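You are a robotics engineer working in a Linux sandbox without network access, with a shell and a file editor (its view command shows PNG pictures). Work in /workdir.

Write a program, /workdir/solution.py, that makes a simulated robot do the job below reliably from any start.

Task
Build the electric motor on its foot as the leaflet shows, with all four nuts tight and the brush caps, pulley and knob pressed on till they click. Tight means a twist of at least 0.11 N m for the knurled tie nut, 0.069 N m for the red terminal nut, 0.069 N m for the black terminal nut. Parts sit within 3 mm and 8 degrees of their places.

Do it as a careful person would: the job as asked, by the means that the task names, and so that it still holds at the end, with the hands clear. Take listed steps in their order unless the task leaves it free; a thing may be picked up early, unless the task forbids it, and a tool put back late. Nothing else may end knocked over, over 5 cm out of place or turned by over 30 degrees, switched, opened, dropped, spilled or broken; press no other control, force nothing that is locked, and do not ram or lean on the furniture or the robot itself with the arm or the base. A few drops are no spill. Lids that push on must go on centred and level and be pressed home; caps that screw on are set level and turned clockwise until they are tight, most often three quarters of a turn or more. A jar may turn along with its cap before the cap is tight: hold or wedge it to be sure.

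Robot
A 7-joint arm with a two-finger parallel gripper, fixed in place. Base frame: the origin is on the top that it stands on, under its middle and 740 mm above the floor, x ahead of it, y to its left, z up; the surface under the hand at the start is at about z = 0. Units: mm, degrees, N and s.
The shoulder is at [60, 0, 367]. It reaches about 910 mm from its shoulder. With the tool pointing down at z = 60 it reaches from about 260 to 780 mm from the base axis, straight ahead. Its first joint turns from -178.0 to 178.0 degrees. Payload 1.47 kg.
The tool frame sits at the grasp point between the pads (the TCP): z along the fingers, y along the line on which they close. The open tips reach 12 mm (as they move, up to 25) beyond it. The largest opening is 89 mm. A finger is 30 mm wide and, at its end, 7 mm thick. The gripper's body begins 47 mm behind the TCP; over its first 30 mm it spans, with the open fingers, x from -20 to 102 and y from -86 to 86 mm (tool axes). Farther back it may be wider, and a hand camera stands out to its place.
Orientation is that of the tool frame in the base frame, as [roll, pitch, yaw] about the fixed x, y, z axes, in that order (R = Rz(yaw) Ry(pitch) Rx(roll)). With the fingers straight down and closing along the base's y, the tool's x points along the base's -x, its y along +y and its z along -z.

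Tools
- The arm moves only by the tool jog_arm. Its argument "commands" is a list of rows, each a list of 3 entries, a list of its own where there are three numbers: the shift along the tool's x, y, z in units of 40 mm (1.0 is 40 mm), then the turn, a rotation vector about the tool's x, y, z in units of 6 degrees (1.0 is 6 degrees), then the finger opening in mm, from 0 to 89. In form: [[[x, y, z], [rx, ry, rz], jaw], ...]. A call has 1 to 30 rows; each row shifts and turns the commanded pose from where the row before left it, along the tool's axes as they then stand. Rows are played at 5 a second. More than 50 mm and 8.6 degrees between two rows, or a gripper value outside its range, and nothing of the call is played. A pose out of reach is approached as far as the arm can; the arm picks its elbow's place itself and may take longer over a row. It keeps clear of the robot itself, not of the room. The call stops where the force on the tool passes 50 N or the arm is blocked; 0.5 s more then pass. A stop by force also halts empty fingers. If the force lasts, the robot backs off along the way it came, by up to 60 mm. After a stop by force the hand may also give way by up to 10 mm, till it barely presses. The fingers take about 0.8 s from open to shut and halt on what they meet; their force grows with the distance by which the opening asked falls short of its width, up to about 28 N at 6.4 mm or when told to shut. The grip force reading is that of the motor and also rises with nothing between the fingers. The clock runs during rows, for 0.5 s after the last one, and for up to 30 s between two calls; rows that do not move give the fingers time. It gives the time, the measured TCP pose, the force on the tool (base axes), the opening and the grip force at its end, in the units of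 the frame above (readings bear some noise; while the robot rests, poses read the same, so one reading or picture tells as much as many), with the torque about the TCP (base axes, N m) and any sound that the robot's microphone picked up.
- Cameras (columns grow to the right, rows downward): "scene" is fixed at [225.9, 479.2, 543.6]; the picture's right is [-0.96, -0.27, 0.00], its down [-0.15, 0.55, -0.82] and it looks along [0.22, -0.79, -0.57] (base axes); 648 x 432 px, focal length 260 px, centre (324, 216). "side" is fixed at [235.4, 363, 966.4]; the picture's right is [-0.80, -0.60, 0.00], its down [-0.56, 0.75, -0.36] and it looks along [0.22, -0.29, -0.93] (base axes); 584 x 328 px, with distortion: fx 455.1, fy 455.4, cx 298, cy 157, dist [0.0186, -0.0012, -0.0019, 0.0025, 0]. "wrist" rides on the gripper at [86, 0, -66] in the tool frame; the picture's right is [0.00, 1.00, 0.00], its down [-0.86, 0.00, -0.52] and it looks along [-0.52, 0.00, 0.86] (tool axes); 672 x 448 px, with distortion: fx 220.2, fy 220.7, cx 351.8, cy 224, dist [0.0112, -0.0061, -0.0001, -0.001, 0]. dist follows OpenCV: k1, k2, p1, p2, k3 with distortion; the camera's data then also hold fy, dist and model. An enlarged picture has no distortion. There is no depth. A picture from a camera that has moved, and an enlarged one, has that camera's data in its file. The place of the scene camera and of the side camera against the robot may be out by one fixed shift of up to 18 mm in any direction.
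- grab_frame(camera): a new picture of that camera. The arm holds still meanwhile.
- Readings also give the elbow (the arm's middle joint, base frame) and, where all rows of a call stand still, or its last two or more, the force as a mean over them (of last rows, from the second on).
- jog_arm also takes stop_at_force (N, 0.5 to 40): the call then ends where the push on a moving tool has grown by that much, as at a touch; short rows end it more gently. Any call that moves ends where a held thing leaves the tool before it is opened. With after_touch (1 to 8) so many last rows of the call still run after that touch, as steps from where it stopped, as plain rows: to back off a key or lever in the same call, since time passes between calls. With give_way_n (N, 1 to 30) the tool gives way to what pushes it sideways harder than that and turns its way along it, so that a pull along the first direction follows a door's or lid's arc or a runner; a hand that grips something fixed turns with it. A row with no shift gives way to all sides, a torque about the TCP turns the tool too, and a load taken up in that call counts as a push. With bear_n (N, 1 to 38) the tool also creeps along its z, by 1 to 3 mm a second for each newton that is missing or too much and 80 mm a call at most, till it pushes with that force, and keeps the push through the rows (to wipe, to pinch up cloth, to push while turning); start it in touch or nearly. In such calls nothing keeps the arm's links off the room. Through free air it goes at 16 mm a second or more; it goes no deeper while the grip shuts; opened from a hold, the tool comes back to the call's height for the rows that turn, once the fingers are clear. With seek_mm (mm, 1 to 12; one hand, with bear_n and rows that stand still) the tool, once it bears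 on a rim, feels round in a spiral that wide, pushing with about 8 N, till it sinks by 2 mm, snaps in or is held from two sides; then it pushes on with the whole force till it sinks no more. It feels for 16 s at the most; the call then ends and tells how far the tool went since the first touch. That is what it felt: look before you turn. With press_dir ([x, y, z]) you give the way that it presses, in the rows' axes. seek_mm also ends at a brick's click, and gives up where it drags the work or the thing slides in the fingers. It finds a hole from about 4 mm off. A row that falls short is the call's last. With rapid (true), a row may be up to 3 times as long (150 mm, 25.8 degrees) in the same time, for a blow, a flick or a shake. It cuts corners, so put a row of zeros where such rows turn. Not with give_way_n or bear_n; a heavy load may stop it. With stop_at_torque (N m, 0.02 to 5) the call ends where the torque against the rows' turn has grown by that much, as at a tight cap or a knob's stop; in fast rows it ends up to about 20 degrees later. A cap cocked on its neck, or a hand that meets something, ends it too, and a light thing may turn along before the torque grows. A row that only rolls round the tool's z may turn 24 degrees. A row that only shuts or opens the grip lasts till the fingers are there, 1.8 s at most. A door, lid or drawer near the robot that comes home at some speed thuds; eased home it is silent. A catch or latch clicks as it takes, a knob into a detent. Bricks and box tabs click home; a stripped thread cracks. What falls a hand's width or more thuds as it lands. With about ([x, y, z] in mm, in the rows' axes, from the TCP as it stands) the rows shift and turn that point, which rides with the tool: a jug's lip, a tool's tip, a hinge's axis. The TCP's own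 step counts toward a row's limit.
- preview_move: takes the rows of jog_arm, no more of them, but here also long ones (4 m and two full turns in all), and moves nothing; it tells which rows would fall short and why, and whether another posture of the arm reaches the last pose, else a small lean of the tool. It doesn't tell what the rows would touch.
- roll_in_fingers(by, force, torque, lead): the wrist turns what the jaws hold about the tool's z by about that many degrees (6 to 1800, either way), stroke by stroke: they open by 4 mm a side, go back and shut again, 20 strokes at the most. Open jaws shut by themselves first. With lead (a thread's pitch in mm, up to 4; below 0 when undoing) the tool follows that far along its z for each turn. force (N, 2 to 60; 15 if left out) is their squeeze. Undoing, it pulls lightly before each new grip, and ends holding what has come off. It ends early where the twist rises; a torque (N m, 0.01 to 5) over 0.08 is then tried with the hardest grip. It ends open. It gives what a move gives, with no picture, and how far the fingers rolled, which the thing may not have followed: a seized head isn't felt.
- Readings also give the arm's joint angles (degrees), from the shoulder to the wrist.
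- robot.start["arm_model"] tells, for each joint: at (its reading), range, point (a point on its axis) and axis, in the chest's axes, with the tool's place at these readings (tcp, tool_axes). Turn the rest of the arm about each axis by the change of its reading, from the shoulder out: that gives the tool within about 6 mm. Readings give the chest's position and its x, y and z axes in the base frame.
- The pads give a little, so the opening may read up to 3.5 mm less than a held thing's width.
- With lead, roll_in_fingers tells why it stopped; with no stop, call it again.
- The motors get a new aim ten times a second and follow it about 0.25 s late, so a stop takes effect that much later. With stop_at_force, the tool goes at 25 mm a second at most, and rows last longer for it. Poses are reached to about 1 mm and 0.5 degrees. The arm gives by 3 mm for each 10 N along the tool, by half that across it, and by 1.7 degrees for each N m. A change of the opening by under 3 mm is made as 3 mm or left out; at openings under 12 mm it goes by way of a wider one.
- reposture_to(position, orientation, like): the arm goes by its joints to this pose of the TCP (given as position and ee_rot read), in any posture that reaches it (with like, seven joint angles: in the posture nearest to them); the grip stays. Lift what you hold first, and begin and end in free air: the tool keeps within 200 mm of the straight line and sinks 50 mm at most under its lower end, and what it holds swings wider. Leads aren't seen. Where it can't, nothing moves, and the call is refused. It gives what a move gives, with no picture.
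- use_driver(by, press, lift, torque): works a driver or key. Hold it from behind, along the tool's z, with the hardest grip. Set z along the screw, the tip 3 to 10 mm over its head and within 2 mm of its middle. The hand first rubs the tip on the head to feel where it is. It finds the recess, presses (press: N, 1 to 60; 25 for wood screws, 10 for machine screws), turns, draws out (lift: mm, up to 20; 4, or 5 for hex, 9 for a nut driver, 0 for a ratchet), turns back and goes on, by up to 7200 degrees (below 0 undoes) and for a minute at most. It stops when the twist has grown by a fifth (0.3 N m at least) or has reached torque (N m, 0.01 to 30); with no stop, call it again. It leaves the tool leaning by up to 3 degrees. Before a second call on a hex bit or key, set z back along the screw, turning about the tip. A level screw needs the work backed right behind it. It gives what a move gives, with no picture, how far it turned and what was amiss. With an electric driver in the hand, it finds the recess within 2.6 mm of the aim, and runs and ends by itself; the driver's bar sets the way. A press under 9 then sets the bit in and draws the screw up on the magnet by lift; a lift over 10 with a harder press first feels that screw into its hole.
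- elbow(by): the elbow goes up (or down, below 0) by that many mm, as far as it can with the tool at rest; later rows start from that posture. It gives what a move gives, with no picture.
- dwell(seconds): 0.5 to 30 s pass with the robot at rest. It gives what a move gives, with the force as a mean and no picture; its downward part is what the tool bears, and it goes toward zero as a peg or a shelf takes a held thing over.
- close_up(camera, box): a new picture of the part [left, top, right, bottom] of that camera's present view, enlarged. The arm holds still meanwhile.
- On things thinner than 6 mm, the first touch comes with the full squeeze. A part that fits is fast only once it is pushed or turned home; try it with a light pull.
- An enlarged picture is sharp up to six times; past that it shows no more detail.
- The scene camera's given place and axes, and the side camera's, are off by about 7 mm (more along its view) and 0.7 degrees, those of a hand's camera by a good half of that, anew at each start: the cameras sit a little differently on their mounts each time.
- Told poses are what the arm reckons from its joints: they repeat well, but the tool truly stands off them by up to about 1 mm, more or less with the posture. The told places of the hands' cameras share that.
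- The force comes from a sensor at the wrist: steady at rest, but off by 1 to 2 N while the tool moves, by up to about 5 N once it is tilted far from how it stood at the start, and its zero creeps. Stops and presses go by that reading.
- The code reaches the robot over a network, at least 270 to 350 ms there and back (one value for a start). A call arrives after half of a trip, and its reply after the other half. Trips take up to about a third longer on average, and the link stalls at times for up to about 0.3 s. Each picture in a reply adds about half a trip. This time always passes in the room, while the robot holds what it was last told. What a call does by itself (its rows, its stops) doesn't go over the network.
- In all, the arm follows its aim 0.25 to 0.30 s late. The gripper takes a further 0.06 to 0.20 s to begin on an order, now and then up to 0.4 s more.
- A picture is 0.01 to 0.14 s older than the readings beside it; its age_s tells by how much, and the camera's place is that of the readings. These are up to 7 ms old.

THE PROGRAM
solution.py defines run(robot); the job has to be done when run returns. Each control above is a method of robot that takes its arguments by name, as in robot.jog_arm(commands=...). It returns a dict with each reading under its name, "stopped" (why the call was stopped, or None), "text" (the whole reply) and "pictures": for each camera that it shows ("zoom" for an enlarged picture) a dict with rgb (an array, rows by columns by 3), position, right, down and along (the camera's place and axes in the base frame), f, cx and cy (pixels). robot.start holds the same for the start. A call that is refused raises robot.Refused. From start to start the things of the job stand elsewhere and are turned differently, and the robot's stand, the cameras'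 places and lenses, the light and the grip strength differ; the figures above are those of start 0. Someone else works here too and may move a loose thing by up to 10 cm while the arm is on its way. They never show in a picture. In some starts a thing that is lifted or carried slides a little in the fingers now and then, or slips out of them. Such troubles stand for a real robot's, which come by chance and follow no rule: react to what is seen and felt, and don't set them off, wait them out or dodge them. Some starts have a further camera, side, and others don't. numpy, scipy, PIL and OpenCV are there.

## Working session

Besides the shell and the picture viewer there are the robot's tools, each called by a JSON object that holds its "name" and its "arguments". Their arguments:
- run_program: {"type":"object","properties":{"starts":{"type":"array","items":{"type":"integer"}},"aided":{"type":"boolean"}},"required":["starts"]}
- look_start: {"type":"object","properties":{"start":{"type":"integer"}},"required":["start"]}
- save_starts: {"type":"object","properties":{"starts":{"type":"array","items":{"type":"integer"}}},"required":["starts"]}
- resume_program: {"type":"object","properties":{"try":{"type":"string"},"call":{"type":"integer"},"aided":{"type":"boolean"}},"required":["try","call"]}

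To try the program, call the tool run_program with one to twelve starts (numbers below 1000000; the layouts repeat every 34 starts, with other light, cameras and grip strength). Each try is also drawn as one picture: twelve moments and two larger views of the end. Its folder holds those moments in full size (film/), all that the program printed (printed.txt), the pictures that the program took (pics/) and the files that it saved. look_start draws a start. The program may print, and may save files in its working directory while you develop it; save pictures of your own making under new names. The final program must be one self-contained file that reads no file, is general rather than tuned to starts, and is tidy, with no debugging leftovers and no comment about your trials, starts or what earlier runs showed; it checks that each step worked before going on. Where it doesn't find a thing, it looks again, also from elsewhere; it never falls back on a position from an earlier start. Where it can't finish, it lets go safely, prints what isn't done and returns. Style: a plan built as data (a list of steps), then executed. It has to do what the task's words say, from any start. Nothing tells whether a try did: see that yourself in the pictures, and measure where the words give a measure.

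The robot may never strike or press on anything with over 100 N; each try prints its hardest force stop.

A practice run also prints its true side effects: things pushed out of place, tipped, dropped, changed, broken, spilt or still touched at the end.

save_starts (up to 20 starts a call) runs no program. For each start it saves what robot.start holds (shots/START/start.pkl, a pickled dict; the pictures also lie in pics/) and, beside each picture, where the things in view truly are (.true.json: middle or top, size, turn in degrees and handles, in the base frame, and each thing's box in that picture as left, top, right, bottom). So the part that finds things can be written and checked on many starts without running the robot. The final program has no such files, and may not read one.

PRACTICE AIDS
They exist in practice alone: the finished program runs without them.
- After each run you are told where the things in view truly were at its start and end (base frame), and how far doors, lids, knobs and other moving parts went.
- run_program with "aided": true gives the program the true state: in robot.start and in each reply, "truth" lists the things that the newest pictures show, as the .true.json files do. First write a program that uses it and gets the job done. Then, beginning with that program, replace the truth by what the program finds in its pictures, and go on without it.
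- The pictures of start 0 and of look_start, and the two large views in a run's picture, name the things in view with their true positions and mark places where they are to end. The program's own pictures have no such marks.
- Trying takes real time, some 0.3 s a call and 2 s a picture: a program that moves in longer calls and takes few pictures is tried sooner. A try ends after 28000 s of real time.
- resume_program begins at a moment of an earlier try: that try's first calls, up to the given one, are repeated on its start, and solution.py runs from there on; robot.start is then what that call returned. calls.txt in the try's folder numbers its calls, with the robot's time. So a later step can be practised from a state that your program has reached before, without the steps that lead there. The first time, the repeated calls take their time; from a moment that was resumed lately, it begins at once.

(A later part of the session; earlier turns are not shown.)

```bash
cd /workdir; cat src/30_view.py src/40_arm.py src/45_eye.py src/50_foot.py
```

```text
# ---------------------------------------------------------------- pictures

class View:
    """A picture with its camera. The mount corrects the camera's told place."""

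    def __init__(self, picture, mount=None, screens=()):
        self.rgb = np.ascontiguousarray(picture['rgb'])
        u, _, vt = np.linalg.svd(np.stack([picture['right'], picture['down'], picture['along']], 1))
        self.told = Pose(picture['position'], u @ vt)
        self.camera = self.told * (mount or Pose())
        self.focal = np.array([picture['f'], picture.get('fy', picture['f'])], float)
        self.centre = np.array([picture['cx'], picture['cy']], float) - 0.5
        self.dist = picture.get('dist')
        self.size = np.array(self.rgb.shape[1::-1])
        self.screens = list(screens)
        self.tones = {}

    @property
    def eye(self):
        return self.camera.p

    def project(self, points, camera=None):
        local = (camera or self.camera).inside(points)
        xy = local[..., :2] / np.maximum(local[..., 2:], 1e-3)
        if self.dist is not None:
            k1, k2, p1, p2, k3 = self.dist
            x, y = xy[..., 0], xy[..., 1]
            r = np.minimum(x * x + y * y, 4.0)
            xy = xy * (1 + r * (k1 + r * (k2 + r * k3)))[..., None] + (r < 4.0)[..., None] * np.stack(
                [2 * p1 * x * y + p2 * (r + 2 * x * x), p1 * (r + 2 * y * y) + 2 * p2 * x * y], -1)
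        return np.clip(xy * self.focal + self.centre, -1e4, 1e4)

    def on_level(self, pixels, z):
        """Where the rays of these pixels meet the level z."""
        xy = (np.asarray(pixels, float) - self.centre) / self.focal
        ray = with_z(xy, 1) @ self.camera.R.T
        return self.eye + ray * ((z - self.eye[2]) / ray[..., 2])[..., None]

    def holds(self, pixels, margin=2):
        return ((pixels >= margin) & (pixels <= self.size - 1 - margin)).all(-1)

    def scale(self, point):
        """Pixels to the millimetre at this point."""
        return self.focal[0] / max(self.camera.inside(point)[2], 1.0)

    def tone(self, blur):
        """The picture, smoothed, on a scale on which light and shade keep a contrast's size."""
        if blur not in self.tones:
            self.tones[blur] = np.log(cv2.GaussianBlur(self.rgb.astype(np.float32), (0, 0), blur) + 24)
        return self.tones[blur]

    def sample(self, pixels, image=None):
        image = self.rgb if image is None else image
        grid = pixels.reshape(-1, pixels.shape[-2], 2).astype(np.float32)
        rows = [cv2.remap(image, grid[i:i + 30000], None, cv2.INTER_LINEAR, borderMode=cv2.BORDER_REPLICATE)
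                for i in range(0, len(grid), 30000)]
        return np.concatenate(rows).reshape(pixels.shape[:-1] + image.shape[2:])

    def edges(self, solids, pose, step, screens=()):
        """Points (in the thing's frame) on its edges in plain sight, and the edges' normals in the picture."""
        eye = pose.inside(self.eye)
        found = [edge for solid in solids for edge in solid.edges(eye, step)]
        points, ways = np.vstack([edge[0] for edge in found]), np.vstack([edge[1] for edge in found])
        pixels = self.project(pose(points))
        keep = self.holds(pixels, 4) & ~hidden(points, eye, [(Pose(), solids)])
        keep &= ~hidden(pose(points), self.eye, self.screens + list(screens), 0.4)
        along = unit(self.project(pose(points + 0.1 * ways)) - pixels)
        return points[keep], along[keep, ::-1] * [-1, 1]

    def contrast(self, pixels, normals, offsets, blur):
        """The colour step across each edge at these offsets along its normal, smoothed along the edge."""
        along = normals[:, ::-1] * [1, -1]
        line = pixels[:, None] + normals[:, None] * offsets[None, :, None]
        image, step = self.tone(blur), 0
        for slide in (-1.2 * blur, 1.2 * blur):
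            centre = line + slide * along[:, None]
            step = step + (self.sample(centre + blur * normals[:, None], image)
                           - self.sample(centre - blur * normals[:, None], image))
        return np.linalg.norm(step, axis=-1) / 2

    def find_edges(self, pixels, normals, reach):
        """For each expected edge, the offset in pixels of the likeliest true one, and its contrast."""
        blur = 1.0 if reach < 9 else 2.0
        offsets = np.arange(-np.ceil(reach) - 1, np.ceil(reach) + 1.1, 0.5 * blur)
        step = self.contrast(pixels, normals, offsets, blur)
        before, here, after = step[:, :-2], step[:, 1:-1], step[:, 2:]
        merit = ((here >= before) & (here > after)) * np.sqrt(here) * np.exp(-0.7 * (offsets[1:-1] / reach) ** 2)
        rows, best = np.arange(len(pixels)), merit.argmax(1)
        before, here, after = before[rows, best], here[rows, best], after[rows, best]
        between = 0.5 * (before - after) / np.minimum(before + after - 2 * here, -1e-6)
        return offsets[best + 1] + np.clip(between, -1, 1) * 0.5 * blur, here * (merit.max(1) > 0)


Fit = namedtuple('Fit', 'pose support seen')
FAINT = 0.035


def nudged(pose, change, axes):
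    return Pose(pose.p + axes @ change[:3], turn(axes @ change[3:]) @ pose.R)


def fit_edges(views, solids, pose, freedom, reaches=(2.0, 1.2, 0.7, 0.45), axes=np.eye(3), screens=()):
    """Moves a thing till its edges lie on the pictures' edges.

    freedom gives, for shifts along and turns about the axes, how far each may plausibly go (0: fixed).
    The support is the share of its edges that the pictures bear out.
    """
    freedom = np.array(freedom, float)
    free = np.flatnonzero(freedom)
    change, support, seen = np.zeros(6), 0.0, 0
    step = max(0.8, sum(np.ptp(solid.corners, axis=0).max() for solid in solids) / 110)
    for reach in reaches:
        now, rows, gaps, strengths = nudged(pose, change, axes), [], [], []
        for view in views:
            points, normals = view.edges(solids, now, step, screens)
            if len(points):
                pixels, scale = view.project(now(points)), view.scale(now.p)
                offsets, strength = view.find_edges(pixels, normals, max(reach * scale, 1.5))
                slopes = [((view.project(nudged(pose, change + 0.01 * np.eye(6)[i], axes)(points)) - pixels)
                           * normals).sum(1) / 0.01 for i in free]
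                width = max(reach * scale / 3, 0.6)
                rows.append(np.stack(slopes, 1) / width)
                gaps.append(offsets / width)
                strengths.append(strength)
        seen = sum(map(len, gaps))
        if seen < 12:
            return Fit(now, 0.0, seen)
        rows, gaps, strength = np.vstack(rows), np.hstack(gaps), np.hstack(strengths)
        trust, move = np.clip(strength / (3 * FAINT), 0, 1) ** 2, np.zeros(len(free))
        for _ in range(8):
            weight = 0.25 * trust / (1 + (gaps - rows @ move) ** 2) ** 1.5
            move = np.linalg.solve(rows.T @ (rows * weight[:, None]) + np.diag(freedom[free] ** -2.0),
                                   rows.T @ (weight * gaps) - change[free] / freedom[free] ** 2)
        change[free] += move
        support = float(np.mean((np.abs(gaps - rows @ move) < 1.6) * np.clip(strength / FAINT - 0.7, 0, 1)))
    return Fit(nudged(pose, change, axes), support, seen)
# ---------------------------------------------------------------- the arm

WIDEST = 89.0
TWIST_LIMIT = 160.0


class Trouble(Exception):
    """A step did not work out as planned."""


def tip_reach(gap):
    """How far the finger tips reach beyond the TCP at this opening."""
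    return np.sqrt(55.0 ** 2 - (gap / 2 - 9) ** 2) - 30.0


def hand_boxes(gap, narrowest=None):
    """The hand as boxes [low corner, high corner] in the tool frame, over a range of openings."""
    narrowest = gap if narrowest is None else narrowest
    inner, outer = narrowest / 2, gap / 2
    tip, short = max(tip_reach(gap), tip_reach(narrowest)), min(tip_reach(gap), tip_reach(narrowest))
    finger = [(16, 0, 7, 11, 0), (16, 0, 15, 43, 10.5), (15, 2, 20, 53, 42), (15, 2, 36, 76, 51), (8, 30, 55, 100, 60)]
    boxes = []
    for x, near, far, back, front in finger:
        boxes.append([(-x, inner + near, short - back), (x, outer + far, tip - front)])
        boxes.append([(-x, -outer - far, short - back), (x, -inner - near, tip - front)])
    return np.array(boxes + [[(-28, -53, -90), (28, 53, -47)], [(-39, -53, -160), (39, 53, -90)],
                             [(-63, -19, -130), (-30, 19, -88)], [(74, -18, -110), (116, 18, -70)],
                             [(30, -8, -140), (90, 8, -92)], [(-46, -46, -300), (46, 46, -160)]], float)


def hand_solids(gap):
    return [Solid(slab(*(high - low)[:2]), low[2], high[2], (low + high)[:2] / 2) for low, high in hand_boxes(gap)[:11]]


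@lru_cache(maxsize=None)
def hand_points(gap, narrowest):
    """Points on those faces of the hand that can meet something under it."""
    points = []
    for low, high in hand_boxes(gap, narrowest):
        step = 2.0 if high[2] > -20 else 3.8 if high[2] > -130 else 9.0
        x, y, z = [spread(a, b, step) for a, b in zip(low, high)]
        points += [lattice(x, y, z[-1:]).reshape(-1, 3), lattice(x[[0, -1]], y, z[::2]).reshape(-1, 3)]
    return np.vstack(points)


def swing_of(tool):
    """The rotation vector, level, that leans a tool pointing straight down into this one."""
    axis = np.cross(-UP, tool.R[:, 2])
    return unit(axis) * np.degrees(np.arctan2(np.linalg.norm(axis), -tool.R[2, 2]))


def heading_of(tool):
    return bearing((turn(-swing_of(tool)) @ tool.R)[:, 0])


class Linkage:
    """What the arm's joints can do."""

    def __init__(self, start):
        model, chest = start['arm_model'], Pose(start['chest position'], np.transpose(start['chest axes']))
        self.at, self.limits = np.array(model['at']), np.array(model['range'])
        self.points, self.axes = chest(model['point']), np.array(model['axis']) @ chest.R.T
        self.tool = chest * Pose(model['tcp'], np.transpose(model['tool_axes']))
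        self.shoulder, elbow, wrist = self.points[[1, 3, 5]]
        self.longest = np.linalg.norm(elbow - self.shoulder) + np.linalg.norm(wrist - elbow)
        self.hand_length = (self.tool.p - wrist) @ self.axes[6]
        self.wrist_offset = np.linalg.norm(np.cross(self.tool.p - wrist, self.axes[6]))

    def place(self, joints):
        """The tool's pose and the joints' points and axes in this posture."""
        carry, points, axes = Pose(), [], []
        for point, axis, change in zip(self.points, self.axes, joints - self.at):
            points.append(carry(point))
            axes.append(carry.R @ axis)
            swung = turn(axis * change)
            carry = carry * Pose(point - swung @ point, swung)
        return carry * self.tool, np.array(points), np.array(axes)

    def posture(self, tool):
        """The joint angles for a pose, with elbow and wrist rolled as little as may be; None if there are none."""
        joints = vec(self.bearing_of(self.wrist_of(tool)), 20, 0, 110, 0, 50, -self.twist_of(tool))
        unrolled = np.array([0, 0, 60.0, 0, 30.0, 0, 0])
        for _ in range(40):
            now, points, axes = self.place(joints)
            miss = vec(tool.p - now.p, 200 * np.radians(turn_of(tool.R @ now.R.T)))
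            slopes = np.hstack([np.cross(axes, now.p - points), 200 * axes])
            step = np.degrees(np.linalg.solve(slopes @ slopes.T + np.diag(unrolled + 40),
                                              slopes @ miss - unrolled * np.radians(joints)))
            joints = joints + step / max(1, np.abs(step).max() / 25)
            if np.abs(step).max() < 0.3:
                break
        within = (joints > self.limits[:, 0] + 4).all() and (joints < self.limits[:, 1] - 4).all()
        return joints if within and np.linalg.norm(miss) < 4 else None

    def forearm(self, joints):
        """Points around the forearm's sides and underside."""
        elbow, wrist = self.place(joints)[1][[3, 5]]
        line = wrist + np.linspace(0, 1, 12)[:, None] * (elbow - wrist)
        return (line[:, None] + np.vstack([with_z(ring(50, 8), -20), [0, 0, -55]])).reshape(-1, 3)

    def bearing_of(self, point):
        return bearing(point - self.shoulder)

    def twist_of(self, tool):
        """The camera's side against the way out from the shoulder; the last joint can't pass 180 degrees."""
        return wrap(heading_of(tool) - self.bearing_of(tool.p))

    def wrist_of(self, tool):
        out, along = spin(self.bearing_of(tool.p))[:, 0], tool.R[:, 2]
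        return tool.p - self.hand_length * along - self.wrist_offset * unit(out - (out @ along) * along)

    def slack(self, tool):
        """By how much the arm could still stretch at this pose, and by how much it could still fold."""
        span = self.wrist_of(tool) - self.shoulder
        return self.longest - 6 - np.linalg.norm(span), span @ spin(self.bearing_of(tool.p))[:, 0] - 125

    def within_reach(self, tool):
        """The nearest pose, in or out from the shoulder, that the arm reaches with ease."""
        out = spin(self.bearing_of(tool.p))[:, 0]
        for _ in range(150):
            stretch, fold = self.slack(tool)
            if stretch > 4 and fold > 0:
                break
            tool = tool.shifted(out * (3 if fold <= 0 else -3))
        return tool


class Arm:
    """Moves the hand through poses of the base frame and keeps the latest readings."""

    def __init__(self, robot):
        self.robot, self.linkage, self.sounds = robot, Linkage(robot.start), []
        self.read(robot.start)
        self.aim, self.jaw = self.tool, min(self.gap, WIDEST)

    def read(self, reply):
        self.tool = Pose(reply['position'], Rotation.from_euler('xyz', reply['ee_rot'], degrees=True).as_matrix())
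        self.gap, self.joints, self.stopped = reply['finger_gap'], np.array(reply['joint angles']), reply['stopped']
        self.force = np.array(reply.get('mean force', reply['contact_force']), float)
        self.sounds += [line for line in reply['text'].splitlines() if line.startswith('heard')]

    def rows(self, path, step):
        """Rows of jog_arm through a path of poses, finger openings (numbers) and pauses (None)."""
        rows, here = [], self.aim
        for item in path:
            if not isinstance(item, Pose):
                self.jaw = self.jaw if item is None else float(np.clip(item, 0, WIDEST))
                rows.append([[0, 0, 0], [0, 0, 0], self.jaw])
                continue
            start, (shift, angle) = here, here.apart(item)
            count = int(max(1, np.ceil(shift / step), np.ceil(angle / 8.3)))
            for i in range(count):
                there = start.towards(item, (i + 1) / count)
                rows.append([(here.inside(there.p) / 40).tolist(), (turn_of(here.R.T @ there.R) / 6).tolist(), self.jaw])
                here = there
        return rows, here

    def play(self, *path, step=40.0, **options):
        """Goes along the path. Returns whether the arm got to its end unstopped."""
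        rows, goal = self.rows(path, step)
        for i in range(0, len(rows), 30):
            self.read(self.robot.jog_arm(commands=rows[i:i + 30], **options))
            if self.stopped:
                break
        shift, angle = goal.apart(self.tool)
        arrived = not self.stopped and shift < 6 and angle < 3
        self.aim = goal.towards(self.tool, 0.25) if arrived and 'bear_n' not in options else self.tool
        return arrived

    def go(self, *path, step=40.0):
        """Goes along a path through free air."""
        if not self.play(*path, step=step):
            raise Trouble('the arm was held up on its way')

    def bear(self, force, rows, **options):
        """Presses straight down with this force, however the hand leans."""
        self.play(*[None] * rows, bear_n=force, press_dir=(-self.tool.R[2]).tolist(), **options)

    def settle(self, goal, within=0.45):
        """Brings the measured pose close to the goal; the joints stick a little, so each try starts from above."""
        for _ in range(3):
            miss = goal.p - self.tool.p
            if np.linalg.norm(miss[:2]) < within and abs(miss[2]) < 0.8 and goal.apart(self.tool)[1] < 0.45:
                break
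            aim = Pose(self.aim.p + 0.7 * miss, turn(0.7 * turn_of(goal.R @ self.tool.R.T)) @ self.aim.R)
            self.play(aim.raised(3), aim, None)

    def swing(self, goal):
        """Goes by the joints to the goal, through air that is known to be free, and takes the upright posture."""
        like = self.linkage.posture(goal)
        if like is None:
            raise Trouble('a pose is out of reach')
        angles = Rotation.from_matrix(goal.R).as_euler('xyz', degrees=True)
        try:
            self.read(self.robot.reposture_to(position=goal.p.tolist(), orientation=angles.tolist(), like=like.tolist()))
        except self.robot.Refused as refusal:
            raise Trouble(f'the arm finds no way ({refusal})') from refusal
        self.aim = self.tool
        if self.stopped:
            raise Trouble('the arm was held up on its way')
# ---------------------------------------------------------------- the cameras

class Eye:
    """Takes pictures and knows how the hand's camera sits."""

    def __init__(self, robot, arm):
        self.robot, self.arm, self.mount = robot, arm, Pose()
        self.wide = {name: View(picture) for name, picture in robot.start['pictures'].items()}
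        self.seat = arm.tool.inverse() * self.wide['wrist'].told

    def camera_at(self, tool):
        return tool * self.seat * self.mount

    def view_of(self, picture, camera):
        if camera != 'wrist':
            return View(picture)
        return View(picture, self.mount, [(self.arm.tool, hand_solids(self.arm.gap))])

    def frame(self, camera='wrist'):
        return self.view_of(self.robot.grab_frame(camera=camera)['pictures'][camera], camera)

    def enlarged(self, middle, zoom, camera='wrist'):
        size = self.wide[camera].size
        half = size / zoom / 2
        middle = np.clip(middle, half, size - half)
        reply = self.robot.close_up(camera=camera, box=vec(middle - half, middle + half).round(2).tolist())
        return self.view_of(reply['pictures']['zoom'], camera)

    def look_at(self, point, span, camera='wrist'):
        """A close-up that shows at least this many millimetres around the point, top to bottom."""
        wide = self.wide[camera]
        pose = self.camera_at(self.arm.tool) if camera == 'wrist' else wide.camera
        zoom = np.clip(wide.size[1] * pose.inside(point)[2] / (wide.focal[0] * span), 1.05, 6)
        return self.enlarged(wide.project(point, pose) + 0.5, zoom, camera)

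    def stance(self, point, height, heading, lean=0.0, back=40.0):
        """A pose for looking at a point: the camera's side at this heading, the TCP that far back from the point."""
        axes = pointing_down(heading) @ turn([0, lean, 0])
        return self.arm.linkage.within_reach(Pose(point - axes @ [back, 0, height], axes))
# ---------------------------------------------------------------- the foot and the hand camera's mount

def opponent(rgb):
    """Lightness, red against green and yellow against blue, each free of the light's strength."""
    tone = np.log(rgb.astype(np.float32) + 24)
    return np.stack([tone.mean(-1), tone[..., 0] - tone[..., 1], tone[..., 1] - tone[..., 2]], -1)


def foot_colours(xy):
    """The foot from above, as opponent colours against the bench."""
    patches = [(FOOT[0], (0, 0.3, 0.5)), (FOOT[1], (-0.5, 0.08, 0.03)), (FOOT[3], (0.1, 0.2, 0.8)),
               (FOOT[4], (0, 0.9, 0.1)), (FOOT[6], (-0.2, 0.5, 0.25))]
    colours = np.zeros(xy.shape[:-1] + (3,), np.float32)
    for solid, colour in patches:
        colours[solid.beyond(xy) < 0] = colour
    return colours


def guess_feet(view, count=3):
    """The places on the bench that look most like the foot, with their likeness."""
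    cell, weights = 3.0, np.float32([0.35, 1.0, 0.7])
    grid = lattice(np.arange(-300, 951, cell), np.arange(-900, 901, cell))
    points = with_z(grid, PLATE_TOP + 2)
    pixels = view.project(points)
    inside = view.holds(pixels) & (view.camera.inside(points)[..., 2] > 50)
    plan = opponent(view.sample(pixels)) * weights
    plan[~inside] = np.median(plan[inside], 0)
    plan += np.random.default_rng(0).normal(0, 0.02, plan.shape).astype(np.float32)
    patch = lattice(*[np.arange(-96, 97, cell)] * 2)
    best, best_yaw = -1.0, 0.0
    for yaw in range(0, 360, 8):
        template = cv2.GaussianBlur(foot_colours(patch @ spin(yaw)[:2, :2]) * weights, (0, 0), 1.0)
        likeness = cv2.matchTemplate(plan, template, cv2.TM_CCOEFF_NORMED)
        best_yaw, best = np.where(likeness > best, yaw, best_yaw), np.maximum(best, likeness)
    peaks = np.argwhere(best == ndimage.maximum_filter(best, 21))
    peaks = sorted(map(tuple, peaks), key=lambda peak: -best[peak])[:count]
    half = len(patch) // 2
    return [(float(best[i, j]), flat(*grid[i + half, j + half], 0, best_yaw[i, j])) for i, j in peaks]


def lay_on_holes(view, foot):
    """The pose near this one that has the bearing on a brass spot and the holes on wood-coloured ones."""
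    cell, half = 0.5, 90
    near = lattice(*[np.arange(-36.0, 37)] * 2)
    rgb = cv2.GaussianBlur(view.sample(view.project(foot(with_z(near, 22)))).astype(np.float32), (0, 0), 5)
    foot = foot * flat(*near.reshape(-1, 2)[(rgb[..., 1] - rgb[..., 2]).argmax()])
    patch = with_z(lattice(*[np.arange(-half, half, cell)] * 2), FOOT_HOLES[0, 2])
    wood = opponent(view.sample(view.project(foot(patch))))[..., 1:].sum(-1)
    spots = np.clip(cv2.GaussianBlur(wood, (0, 0), 1.3 / cell) - cv2.GaussianBlur(wood, (0, 0), 3.5 / cell), -0.1, 0.1)
    shifts = lattice(*[np.arange(-5, 5.1, 0.5)] * 2).reshape(-1, 2)
    best = (-np.inf, foot)
    for yaw in np.arange(-9, 9.1):
        for scale in np.arange(0.92, 1.09, 0.02):
            holes = scale * FOOT_HOLES[:, :2] @ spin(yaw)[:2, :2].T
            index = np.clip(np.round((shifts[:, None] + holes + half) / cell).astype(int), 0, len(spots) - 1)
            score = spots[index[..., 0], index[..., 1]].mean(1)
            if score.max() > best[0]:
                best = (score.max(), foot * flat(*shifts[score.argmax()], 0, yaw))
    return best[1]


def find_holes(view, foot, screens=()):
    """The foot's holes that the picture shows near their expected places: their points and pixels."""
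    patch = with_z(lattice(*[np.arange(-5.5, 5.6, 0.25)] * 2), 0)
    radius = np.linalg.norm(patch, axis=-1)
    centres = foot(FOOT_HOLES)
    clear = ~hidden(centres, view.eye, [(foot, FOOT[3:])] + view.screens + list(screens), 2.0)
    for _ in range(2):
        pixels = view.project(centres[:, None, None] + patch)
        rgb = view.sample(pixels).astype(float)
        wood = rgb[..., 0] - rgb[..., 2]
        ground = np.median(wood[:, radius > 4], 1)[:, None, None]
        peak = np.percentile(wood[:, radius < 4], 93, 1)[:, None, None]
        share = (wood - ground) / np.maximum(peak - ground, 1)
        spot = np.clip(2 * share - 0.5, 0, 1) * (radius < 4.5)
        area = spot.sum((1, 2))
        centres = centres + (spot[..., None] * patch).sum((1, 2)) / np.maximum(area, 1)[:, None]
    good = (clear & view.holds(pixels).all((1, 2)) & ((peak - ground).ravel() > 9) & (np.abs(area / 16 - 12.5) < 5)
            & (np.percentile(share[:, radius > 4], 97, 1) < 0.4))
    return FOOT_HOLES[good], view.project(centres[good])


def fit_foot(views, foot, mount):
    """Fits the foot's place and the camera's mount to the holes. Also gives how many holes agree in each view."""
    state = vec(mount.p, turn_of(mount.R), foot.p[:2], foot.yaw)
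    usual = np.array([5, 5, 10, 0.5, 0.5, 0.5])

    def poses(x):
        return flat(x[6], x[7], 0, x[8]), Pose(x[:3], turn(x[3:6]))

    def misses(x, sightings):
        place, seat = poses(x)
        return [(view.project(place(points), view.told * seat) - pixels) / view.scale(place.p)
                for view, (points, pixels) in zip(views, sightings)]

    for rough in (True, False):
        foot, mount = poses(state)
        for view in views:
            view.camera = view.told * mount
        sightings = [find_holes(view, lay_on_holes(view, foot) if rough else foot) for view in views]
        state = least_squares(lambda x: vec(np.vstack(misses(x, sightings)).ravel(), 0.6 * x[:6] / usual),
                              state, loss='soft_l1', f_scale=0.4).x
    return *poses(state), [int((np.linalg.norm(miss, axis=1) < 0.9).sum()) for miss in misses(state, sightings)]
```

```bash
cd /workdir; cat src/60_room.py src/65_find.py src/70_survey.py
```

```text
# ---------------------------------------------------------------- room for the hand

SKY, LEAFLET_TOP, WALL = 330.0, 275.0, 400
STAND = [Solid(slab(284, 354), 73, 102, (0, 45)), Solid(112, 0, 75), Solid(65, 100, 120, (60, 0)),
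         Solid(55, 100, 300, (60, 0)), Solid(88, 290, 450, (60, 0)),
         Solid(55, 100, 120, (-113, 172)), Solid(38, 100, 900, (-113, 172))]


def disc(radius):
    span = np.arange(-np.floor(radius), radius + 0.01)
    return (np.linalg.norm(lattice(span, span), axis=-1) <= radius + 0.3).astype(np.uint8)


class Room:
    """How high things stand around the foot, millimetre by millimetre, and where the robot's stand is."""

    CORNER, SIZE, MARGINS = np.array([-640, -520]), (1280, 1040), (12, 6, 3, 1.5, 0)

    def __init__(self, foot, ground=LEAFLET_TOP, bodies=()):
        """ground holds the heights of what has no model, bodies are (pose, solids) pairs."""
        self.foot = foot
        heights = np.zeros(self.SIZE, np.float32) + ground
        heights[:, WALL - self.CORNER[1]:] = 2000
        for pose, solids in bodies:
            place = foot.inverse() * pose
            for solid in solids:
                if place.lean < 5:
                    cover = self.cover(place(with_z(solid.corners, solid.high)))
                    np.maximum(heights, place.p[2] + solid.high, out=heights, where=cover)
                else:
                    points = place(solid.skin(0.7))
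                    np.maximum.at(heights, self.cells(points), points[:, 2])
        self.levels = [cv2.dilate(heights, disc(margin)) for margin in self.MARGINS]

    @classmethod
    def cells(cls, points):
        return tuple(np.clip(np.round(points[:, :2] - cls.CORNER).astype(int), 0, np.array(cls.SIZE) - 1).T)

    @classmethod
    def cover(cls, outline):
        corners = ((outline[:, 1::-1] - cls.CORNER[::-1]) * 8).astype(np.int32)
        return cv2.fillPoly(np.zeros(cls.SIZE, np.uint8), [corners], 1, shift=3) > 0

    def around(self, points, headroom=0.4):
        """The widest margin that is free around these points; below 0, how deep they reach into something."""
        near = points[(np.abs(points[:, :2] - [0, 45]) < [185, 205]).all(1)]
        to_stand = min(solid.distance(near).min() for solid in STAND) if len(near) else np.inf
        points = self.foot.inside(points)
        cells, lowest = self.cells(points), points[:, 2] - headroom
        for margin, level in zip(self.MARGINS, self.levels):
            depth = max((level[cells] - lowest).max(), margin - to_stand)
            if depth <= 0:
                return margin
        return -depth

    def along(self, poses, body, headroom=0.4):
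        return min([self.around(pose(body), headroom) for pose in poses], default=self.MARGINS[0])


def way_up(linkage, room, pose, height, body):
    """Poses from this one up to the height: straight up where there is room, else drawing back along the fingers."""
    back, ways = pose.R[:2, 2] / min(pose.R[2, 2], -0.5), []
    rises = spread(0, max(height - pose.p[2], 0), 12)[1:]
    wanted = min(room.around(pose(body)), 3)
    for slant in (0, 1, 2):
        way = [linkage.within_reach(pose.shifted(vec(slant * back * np.clip(rise - 6, 0, 130), rise))) for rise in rises]
        ways.append((room.along(way, body), -slant, way))
        if ways[-1][0] >= wanted or np.linalg.norm(back) < 0.1:
            break
    return max(ways)[2]


def plan_route(arm, room, goal, body):
    """Poses up from the hand and down to the goal, no higher than it takes to swing the body's points across."""
    linkage, start, routes = arm.linkage, arm.aim, []
    lowest = max(start.p[2], goal.p[2])
    for height in spread(lowest, max(lowest, SKY + 40), 20):
        up = [start] + way_up(linkage, room, start, height, body)
        down = way_up(linkage, room, goal, height, body)[::-1] + [goal]
        first, last = linkage.posture(up[-1]), linkage.posture(down[0])
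        if first is None or last is None:
            continue
        postures = first + spread(0, 1, 2.5 / max(np.abs(last - first)[:-1].max(), 25))[:, None] * (last - first)
        margin = min(room.around(np.vstack([linkage.place(joints)[0](body), linkage.forearm(joints)]), 16)
                     for joints in postures)
        routes.append((margin, -height, up, down))
        if margin >= room.MARGINS[0]:
            break
    if not routes or max(routes)[0] < 0:
        raise Trouble('the way is blocked')
    return max(routes)[2:]


def travel(arm, room, goal, body):
    up, down = plan_route(arm, room, goal, body)
    arm.go(*up[2::2], up[-1])
    arm.swing(down[0])
    arm.go(*down[2::2], goal, None)
# ---------------------------------------------------------------- finding things in pictures

class Thing:
    """A part of the kit and where it is."""

    def __init__(self, kind, pose):
        self.kind, self.pose, self.solids = kind, pose, SHAPES[kind]

    @property
    def body(self):
        return self.pose, self.solids

    @property
    def middle(self):
        return self.pose(skin_of(self.kind).mean(0))

    @property
    def round(self):
        """Whether it looks the same however it is turned on the bench."""
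        return abs(self.pose.R[2, 2]) > 0.99 and all(solid.round for solid in self.solids)

    def shadow(self):
        """Its outline on the bench."""
        return Solid(cv2.convexHull(np.float32(self.pose(skin_of(self.kind))[:, :2]))[:, 0], 0, 0)

    def overlaps(self, other):
        """Whether the two would take up the same room."""
        for one, two in ((self, other), (other, self)):
            points = two.pose.inside(one.pose(skin_of(one.kind)))
            if np.mean(np.min([solid.distance(points) for solid in two.solids], 0) < 2) > 0.35:
                return True
        return False


@lru_cache(maxsize=None)
def skin_of(kind):
    step = max(solid.radius for solid in SHAPES[kind]) ** 0.5 * 0.8
    return np.vstack([solid.skin(step) for solid in SHAPES[kind]])


def resting(kind, tilt=(0, 0), level=0.0):
    """The pose of a thing tilted by this rotation vector with its lowest point on the level."""
    axes = turn(vec(tilt, 0))
    return Pose((level - (skin_of(kind) @ axes[2]).min()) * UP, axes)


class Mosaic:
    """A stretch of the bench from above, a cell to the millimetre, put together from several close-ups."""

    def __init__(self, foot, views, bench):
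        self.foot, self.views, self.bench, self.fields = foot, views, bench, {}
        spans = np.vstack([self.footprint(view, 0) for view in views])
        self.corner = np.maximum(spans.min(0), Room.CORNER).astype(int)
        self.size = np.minimum(spans.max(0), Room.CORNER + Room.SIZE).astype(int) - self.corner
        self.sights = [self.sight(view) for view in views]

    @staticmethod
    def frame(view):
        return np.float32([[0, 0], [1, 0], [1, 1], [0, 1]] * (view.size - 1))

    def footprint(self, view, z):
        return self.foot.inside(view.on_level(self.frame(view), z))[:, :2]

    def laid_flat(self, view, image, z):
        """The cells that a picture covers at this height, and the image in them."""
        outline = self.footprint(view, z) - self.corner
        low = np.clip(outline.min(0), 0, self.size - 8).astype(int)
        high = np.clip(outline.max(0), low + 8, self.size).astype(int)
        mapping = cv2.getPerspectiveTransform(self.frame(view), np.float32(outline - low)[:, ::-1].copy())
        return tuple(map(slice, low, high)), cv2.warpPerspective(image, mapping, (high - low)[::-1].tolist())

    @staticmethod
    def sight(view):
        """Which pixels look past the hand and the robot's stand."""
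        pixels = lattice(*[spread(0, side - 1, 8) for side in view.size[::-1]])[..., ::-1]
        blocked = hidden(view.on_level(pixels.reshape(-1, 2), 1), view.eye, view.screens + [(Pose(), STAND)], 1.0)
        sight = cv2.resize(np.float32(~blocked.reshape(pixels.shape[:2])), view.size.tolist())
        return cv2.erode(sight, disc(5), borderValue=0)

    def field(self, z):
        """The sharp edges that lie at this height, as complex numbers: their strength and twice their direction."""
        if z not in self.fields:
            total, count = np.zeros(self.size, np.complex64), np.zeros(self.size, np.float32)
            for view, sight in zip(self.views, self.sights):
                cells, tone = self.laid_flat(view, view.tone(0.8), z)
                edge = ((cv2.Sobel(tone, -1, 0, 1) + 1j * cv2.Sobel(tone, -1, 1, 0)) ** 2).sum(-1) / 64 + 1e-9
                steep = np.sqrt(np.abs(edge))
                ridge = np.maximum(steep - 0.8 * cv2.GaussianBlur(steep, (0, 0), 2.5) - 0.004, 0)
                seen = self.laid_flat(view, sight, z)[1]
                total[cells] += seen * edge / np.abs(edge) * ridge / (ridge + FAINT)
                count[cells] += seen
            pairs = np.dstack([total.real, total.imag]) / np.maximum(count, 1)[..., None]
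            self.fields[z] = cv2.GaussianBlur(pairs, (0, 0), 0.9).view(np.complex64)[..., 0]
        return self.fields[z]

    def seeds(self, kind, rest, where, count):
        """The poses of a thing, resting so and within the mask where, whose outline from above is seen best."""
        solids, eye = SHAPES[kind], rest.inside(5000 * UP)
        reach = np.linalg.norm(rest(skin_of(kind))[:, :2], axis=1).max()
        edges = [edge for solid in solids for edge in solid.edges(eye, max(2, reach / 9))]
        points, ways = np.vstack([edge[0] for edge in edges]), np.vstack([edge[1] for edge in edges]) @ rest.R.T
        keep = ~hidden(points, eye, [(Pose(), solids)]) & (np.abs(ways[:, 2]) < 0.8)
        points, ways = rest(points[keep]), ways[keep]
        turning = not Thing(kind, rest).round
        stride = 2 if turning else 1
        cells = np.argwhere(where[::stride, ::stride]) * stride
        margin, levels = int(reach) + 2, 4 * np.round(points[:, 2] / 4 - 0.01)
        fields = {z: np.pad(self.field(z), margin) for z in set(levels)}
        width = self.size[1] + 2 * margin
        spots, best, best_yaw = (cells + margin) @ [width, 1], -1.0, 0.0
        for yaw in np.arange(0, 360, min(180 / reach, 12) if turning else 360):
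            score = 0
            for z, point, way in zip(levels, points @ spin(yaw).T, unit(ways[:, :2]) @ spin(yaw)[:2, :2].T):
                edge = fields[z].take(spots + int(np.round(point[:2]) @ [width, 1]))
                score = score + (edge * np.complex64(complex(way[1], way[0]) ** 2)).real
            best_yaw, best = np.where(score > best, yaw, best_yaw), np.maximum(best, score)
        found = []
        while len(found) < count and np.max(best, initial=0) > 0.04 * len(points):
            top = best.argmax()
            found.append((best[top], Thing(kind, self.foot * flat(*cells[top] + self.corner, 0, best_yaw[top]) * rest)))
            best = np.where(np.linalg.norm(cells - cells[top], axis=1) < 9, 0, best)
        return found

    def candidates(self, kind, rest, where):
        """Likely things of a kind that rest in this way, each with its likeness from 0 to 1."""
        seeds = [(thing, score, best_views(self.views, thing.middle)) for score, thing in self.seeds(kind, rest, where, 30)]
        seeds = [(score * looks(thing, views, self.bench), thing, views) for thing, score, views in seeds if views]
        found = []
        for _, thing, views in sorted(seeds, key=lambda seed: -seed[0])[:5]:
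            freedom = [2, 2, 0, 0, 0, 0 if thing.round else 4]
            fits = [fit_edges([view], thing.solids, thing.pose, freedom, (2.5, 1.5, 0.8)) for view in views]
            thing.pose = max(fits, key=lambda fit: fit.support).pose
            found.append((np.mean([fit.support for fit in fits]) * looks(thing, views, self.bench), thing))
        return found

    def find(self, wanted, known, doubted=()):
        """Things of the wanted kinds (a list, with repeats) apart from the known ones and from doubted sightings."""
        wanted, found = list(wanted), []
        cells = lattice(*map(np.arange, self.size)) + self.corner
        where = (cv2.dilate(np.uint8(np.abs(self.field(12)) > 0.15), disc(20)) > 0) & (FOOT[0].beyond(cells) > 0)
        where &= (np.abs(cells - [-20, -40]) < [520, 320]).all(-1)
        pool = []
        for rests, least in ((slice(0, 1), 0.45), (slice(1, None), 0.25)):
            for kind in set(wanted):
                for tilt, level in RESTS[kind][rests]:
                    pool += self.candidates(kind, resting(kind, tilt, level), where)
            for likeness, thing in sorted(pool, key=lambda entry: -entry[0]):
                rivals = known + found + [other for other in doubted if other.kind == thing.kind]
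                if likeness > least and thing.kind in wanted and not any(map(thing.overlaps, rivals)):
                    thing.likeness = likeness
                    wanted.remove(thing.kind)
                    found.append(thing)
        return found

    def bare(self):
        """The cells of the room's map in which some picture shows plain bench."""
        bare = np.zeros(self.size, bool)
        for view, sight in zip(self.views, self.sights):
            tone = view.tone(1.5)
            steep = np.linalg.norm(np.dstack([cv2.Sobel(tone, -1, 1, 0), cv2.Sobel(tone, -1, 0, 1)]), axis=-1) / 8
            tint = opponent(np.exp(tone) - 24) - self.bench
            patches, _ = ndimage.label((steep < 0.03) & (np.abs(tint) < [0.8, 0.05, 0.05]).all(-1) & (sight > 0.5))
            large = np.bincount(patches.ravel()) > 0.03 * patches.size
            cells, plain = self.laid_flat(view, np.float32(large[patches] & (patches > 0)), 0)
            bare[cells] |= plain > 0.5
        before = self.corner - Room.CORNER
        return np.pad(bare, np.transpose([before, Room.SIZE - before - self.size]))

    def ground(self, things):
        """Safe heights for all that is neither bench nor one of the things: the leaflets and other kits."""
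        cells = lattice(*map(np.arange, Room.SIZE)) + Room.CORNER
        known = Room(self.foot, 0, [(self.foot, FOOT)] + [thing.body for thing in things]).levels[0]
        by_stand = STAND[0].beyond(self.foot(with_z(cells, 0))[..., :2]) < 70
        clutter = np.uint8(~self.bare() & ((known == 0) | (known > SKY)) & ~by_stand)
        clutter = cv2.morphologyEx(clutter, cv2.MORPH_OPEN, disc(5))
        depth = cv2.distanceTransform(clutter, cv2.DIST_L2, 5)
        far = cv2.morphologyEx(clutter * (cells[..., 1] > 130), cv2.MORPH_OPEN, np.ones((50, 40), np.uint8))
        run = np.maximum.accumulate(cv2.dilate(far, np.ones((25, 5), np.uint8)), axis=1).cumsum(1)
        return np.float32(np.maximum(clutter * np.minimum(20 + 2 * depth, 160), np.minimum(2.2 * run, LEAFLET_TOP)))


def colours_at(view, points, screens=()):
    """The opponent colours of those of the points that are in plain sight."""
    pixels = view.project(points)
    pixels = pixels[view.holds(pixels) & ~hidden(points, view.eye, view.screens + list(screens))]
    return opponent(view.sample(pixels)) if len(pixels) else np.zeros((0, 3))


def bench_colour(foot, views):
    spots = lattice(spread(-300, 300, 15), spread(-200, 150, 15)).reshape(-1, 2)
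    spots = foot(with_z(spots[FOOT[0].beyond(spots) > 15], 0))
    return np.median(np.vstack([colours_at(view, spots) for view in views]), 0)


def paint_match(thing, views, bench, screens=()):
    """From 0 to 1, how well the colour seen suits the thing's kind; glare in some of the pictures does little harm."""
    due, points = np.array(PAINTS[thing.kind]), thing.pose(skin_of(thing.kind))
    play = np.array([0.45, 0.06, 0.06]) + [0, 0.3, 0.3] * np.abs(due)
    samples = [colours_at(view, points, [thing.body, *screens]) for view in views]
    matches = [np.exp(-0.5 * np.sum(((np.median(colours, 0) - bench - due) / play) ** 2))
               for colours in samples if len(colours) > 5]
    return (np.max(matches) + np.mean(matches)) / 2 if matches else 0.0


def looks(thing, views, bench):
    """From 0 to 1, how much the pictures show a thing of this colour with plain bench around it."""
    around, way = thing.shadow().rim(3)
    around = with_z(around + 5 * way[:, ::-1] * [1, -1], 0)
    colours = np.vstack([colours_at(view, around, [thing.body]) for view in views])
    plain = (np.abs(colours - bench)[:, 1:] < 0.06).all(1).sum() / max(len(colours), 1)
    return paint_match(thing, views, bench) * min(0.3 + plain, 1)


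def best_views(views, point, count=3):
    """The pictures that show a point nearest to their middle."""
    pixels = [view.project(point) for view in views]
    shown = [(np.abs(pixel / view.size - 0.5).max(), i) for i, (view, pixel) in enumerate(zip(views, pixels))
             if view.holds(pixel, 12) and not hidden(point[None], view.eye, view.screens + [(Pose(), STAND)])[0]]
    return [views[i] for _, i in sorted(shown)[:count]]
# ---------------------------------------------------------------- looking the bench over

def locate_foot(arm, eye):
    """Finds the foot in the room's cameras, then measures it and the hand camera's mount from several sides."""
    guesses = [(likeness, name, pose) for name, view in eye.wide.items() for likeness, pose in guess_feet(view)]
    for _, name, guess in sorted(guesses, key=lambda guess: -guess[0]):
        view = eye.look_at(guess([0, 0, PLATE_TOP]), 200, name)
        foot = lay_on_holes(view, guess)
        if len(find_holes(view, foot)[0]) >= 15:
            break
    else:
        raise Trouble('the foot is not to be seen')
    arm.play(arm.linkage.within_reach(arm.tool.at_height(max(arm.tool.p[2], SKY + 50))))
    views = []
    for height, twist, lean in ((SKY, 100, 0), (150, 100, 0), (170, 50, 20), (150, 0, 0), (170, -50, -20), (150, -100, 0)):
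        top = foot([0, 0, PLATE_TOP])
        arm.swing(eye.stance(top, height, arm.linkage.bearing_of(top) + twist, lean, -20 if views else 0))
        views.append(eye.look_at(top, 170))
        if len(views) == 1:
            foot, eye.mount, _ = fit_foot(views, foot, eye.mount)
    foot, eye.mount, _ = fit_foot(views, foot, eye.mount)
    return foot, views


def overhead(linkage, room, point):
    """The pose nearest to high over a point of the bench that leaves the arm at ease."""
    shifts = lattice(*[np.arange(-320, 321, 40)] * 2).reshape(-1, 2)
    for shift in sorted(shifts, key=np.linalg.norm):
        spot = vec(point[:2] + shift, SKY)
        tool = Pose(spot, pointing_down(linkage.bearing_of(spot)))
        stretch, fold = linkage.slack(tool)
        if stretch > 4 and fold > 160 and room.around(tool(hand_points(WIDEST, WIDEST))) >= room.MARGINS[0]:
            return tool
    raise Trouble('a part of the bench is out of sight')


class Bench:
    """What stands where, kept up to date by looking."""

    WHOLE = lattice(spread(-380, 300, 170), spread(-220, 200, 140))
    KIT = [step.part for step in PLAN] + ['brush block', 'spare block']

    def __init__(self, arm, eye):
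        self.arm, self.eye, self.loose, self.built, self.doubted = arm, eye, [], [], []
        self.foot, views = locate_foot(arm, eye)
        tiles = self.tiles(self.WHOLE)
        views += best_views(tiles, self.foot([0, 0, PLATE_TOP]), 6)
        self.foot, eye.mount, counts = fit_foot(views, self.foot, eye.mount)
        if sum(count > 30 for count in counts) < 5:
            raise Trouble('the foot could not be measured')
        for view in tiles:
            view.camera = view.told * eye.mount
        self.colour = bench_colour(self.foot, tiles)
        mosaic = Mosaic(self.foot, tiles, self.colour)
        self.take_stock(mosaic)
        self.ground = mosaic.ground(self.loose)

    def tiles(self, grid):
        """Close-ups from high above of the bench around these points of the foot's frame."""
        room, tiles = Room(self.foot), []
        points = self.foot(with_z(np.vstack([row[::(-1) ** i] for i, row in enumerate(grid)]), 0))
        for point in points[STAND[0].beyond(points[:, :2]) > -50]:
            try:
                travel(self.arm, room, overhead(self.arm.linkage, room, point), hand_points(WIDEST, WIDEST))
            except Trouble as trouble:
                print(f'A look is left out: {trouble}.')
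                continue
            tiles.append(self.eye.look_at(point, 260))
        if not tiles:
            raise Trouble('the bench cannot be looked at')
        return tiles

    def missing(self):
        kinds = list(self.KIT)
        for thing in self.loose + self.built:
            if thing.kind in kinds:
                kinds.remove(thing.kind)
        return kinds

    def take_stock(self, mosaic):
        """Adds the missing things that the mosaic shows."""
        wanted = [kind for kind in self.missing() if kind != 'carbon brush']
        for thing in mosaic.find(wanted, self.loose + self.built, self.doubted):
            self.loose.append(thing)
            if thing.kind == 'brush block':
                self.loose += [Thing('carbon brush', thing.pose * flat(x, 0, 4)) for x in (-19, 19)]

    def bodies(self, but=None):
        return [(self.foot, FOOT)] + [thing.body for thing in self.loose + self.built if thing is not but]

    def room(self, but=None):
        return Room(self.foot, self.ground, self.bodies(but))

    def screens(self, thing):
        """The bodies that might hide a part of this thing."""
        return [(pose, solids) for pose, solids in self.bodies(thing) if np.linalg.norm(pose.p - thing.pose.p) < 170]

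    def picture_of(self, thing, margin=22):
        return self.eye.look_at(thing.middle, 1.2 * np.ptp(skin_of(thing.kind), axis=0).max() + margin)

    def fit(self, thing, view, freedom, reach, axes=np.eye(3)):
        reaches = [size for size in (6, 4, 2.5, 1.5, 1, 0.6, 0.4) if size <= reach]
        return fit_edges([view], thing.solids, thing.pose, freedom, reaches, axes, self.screens(thing))
```

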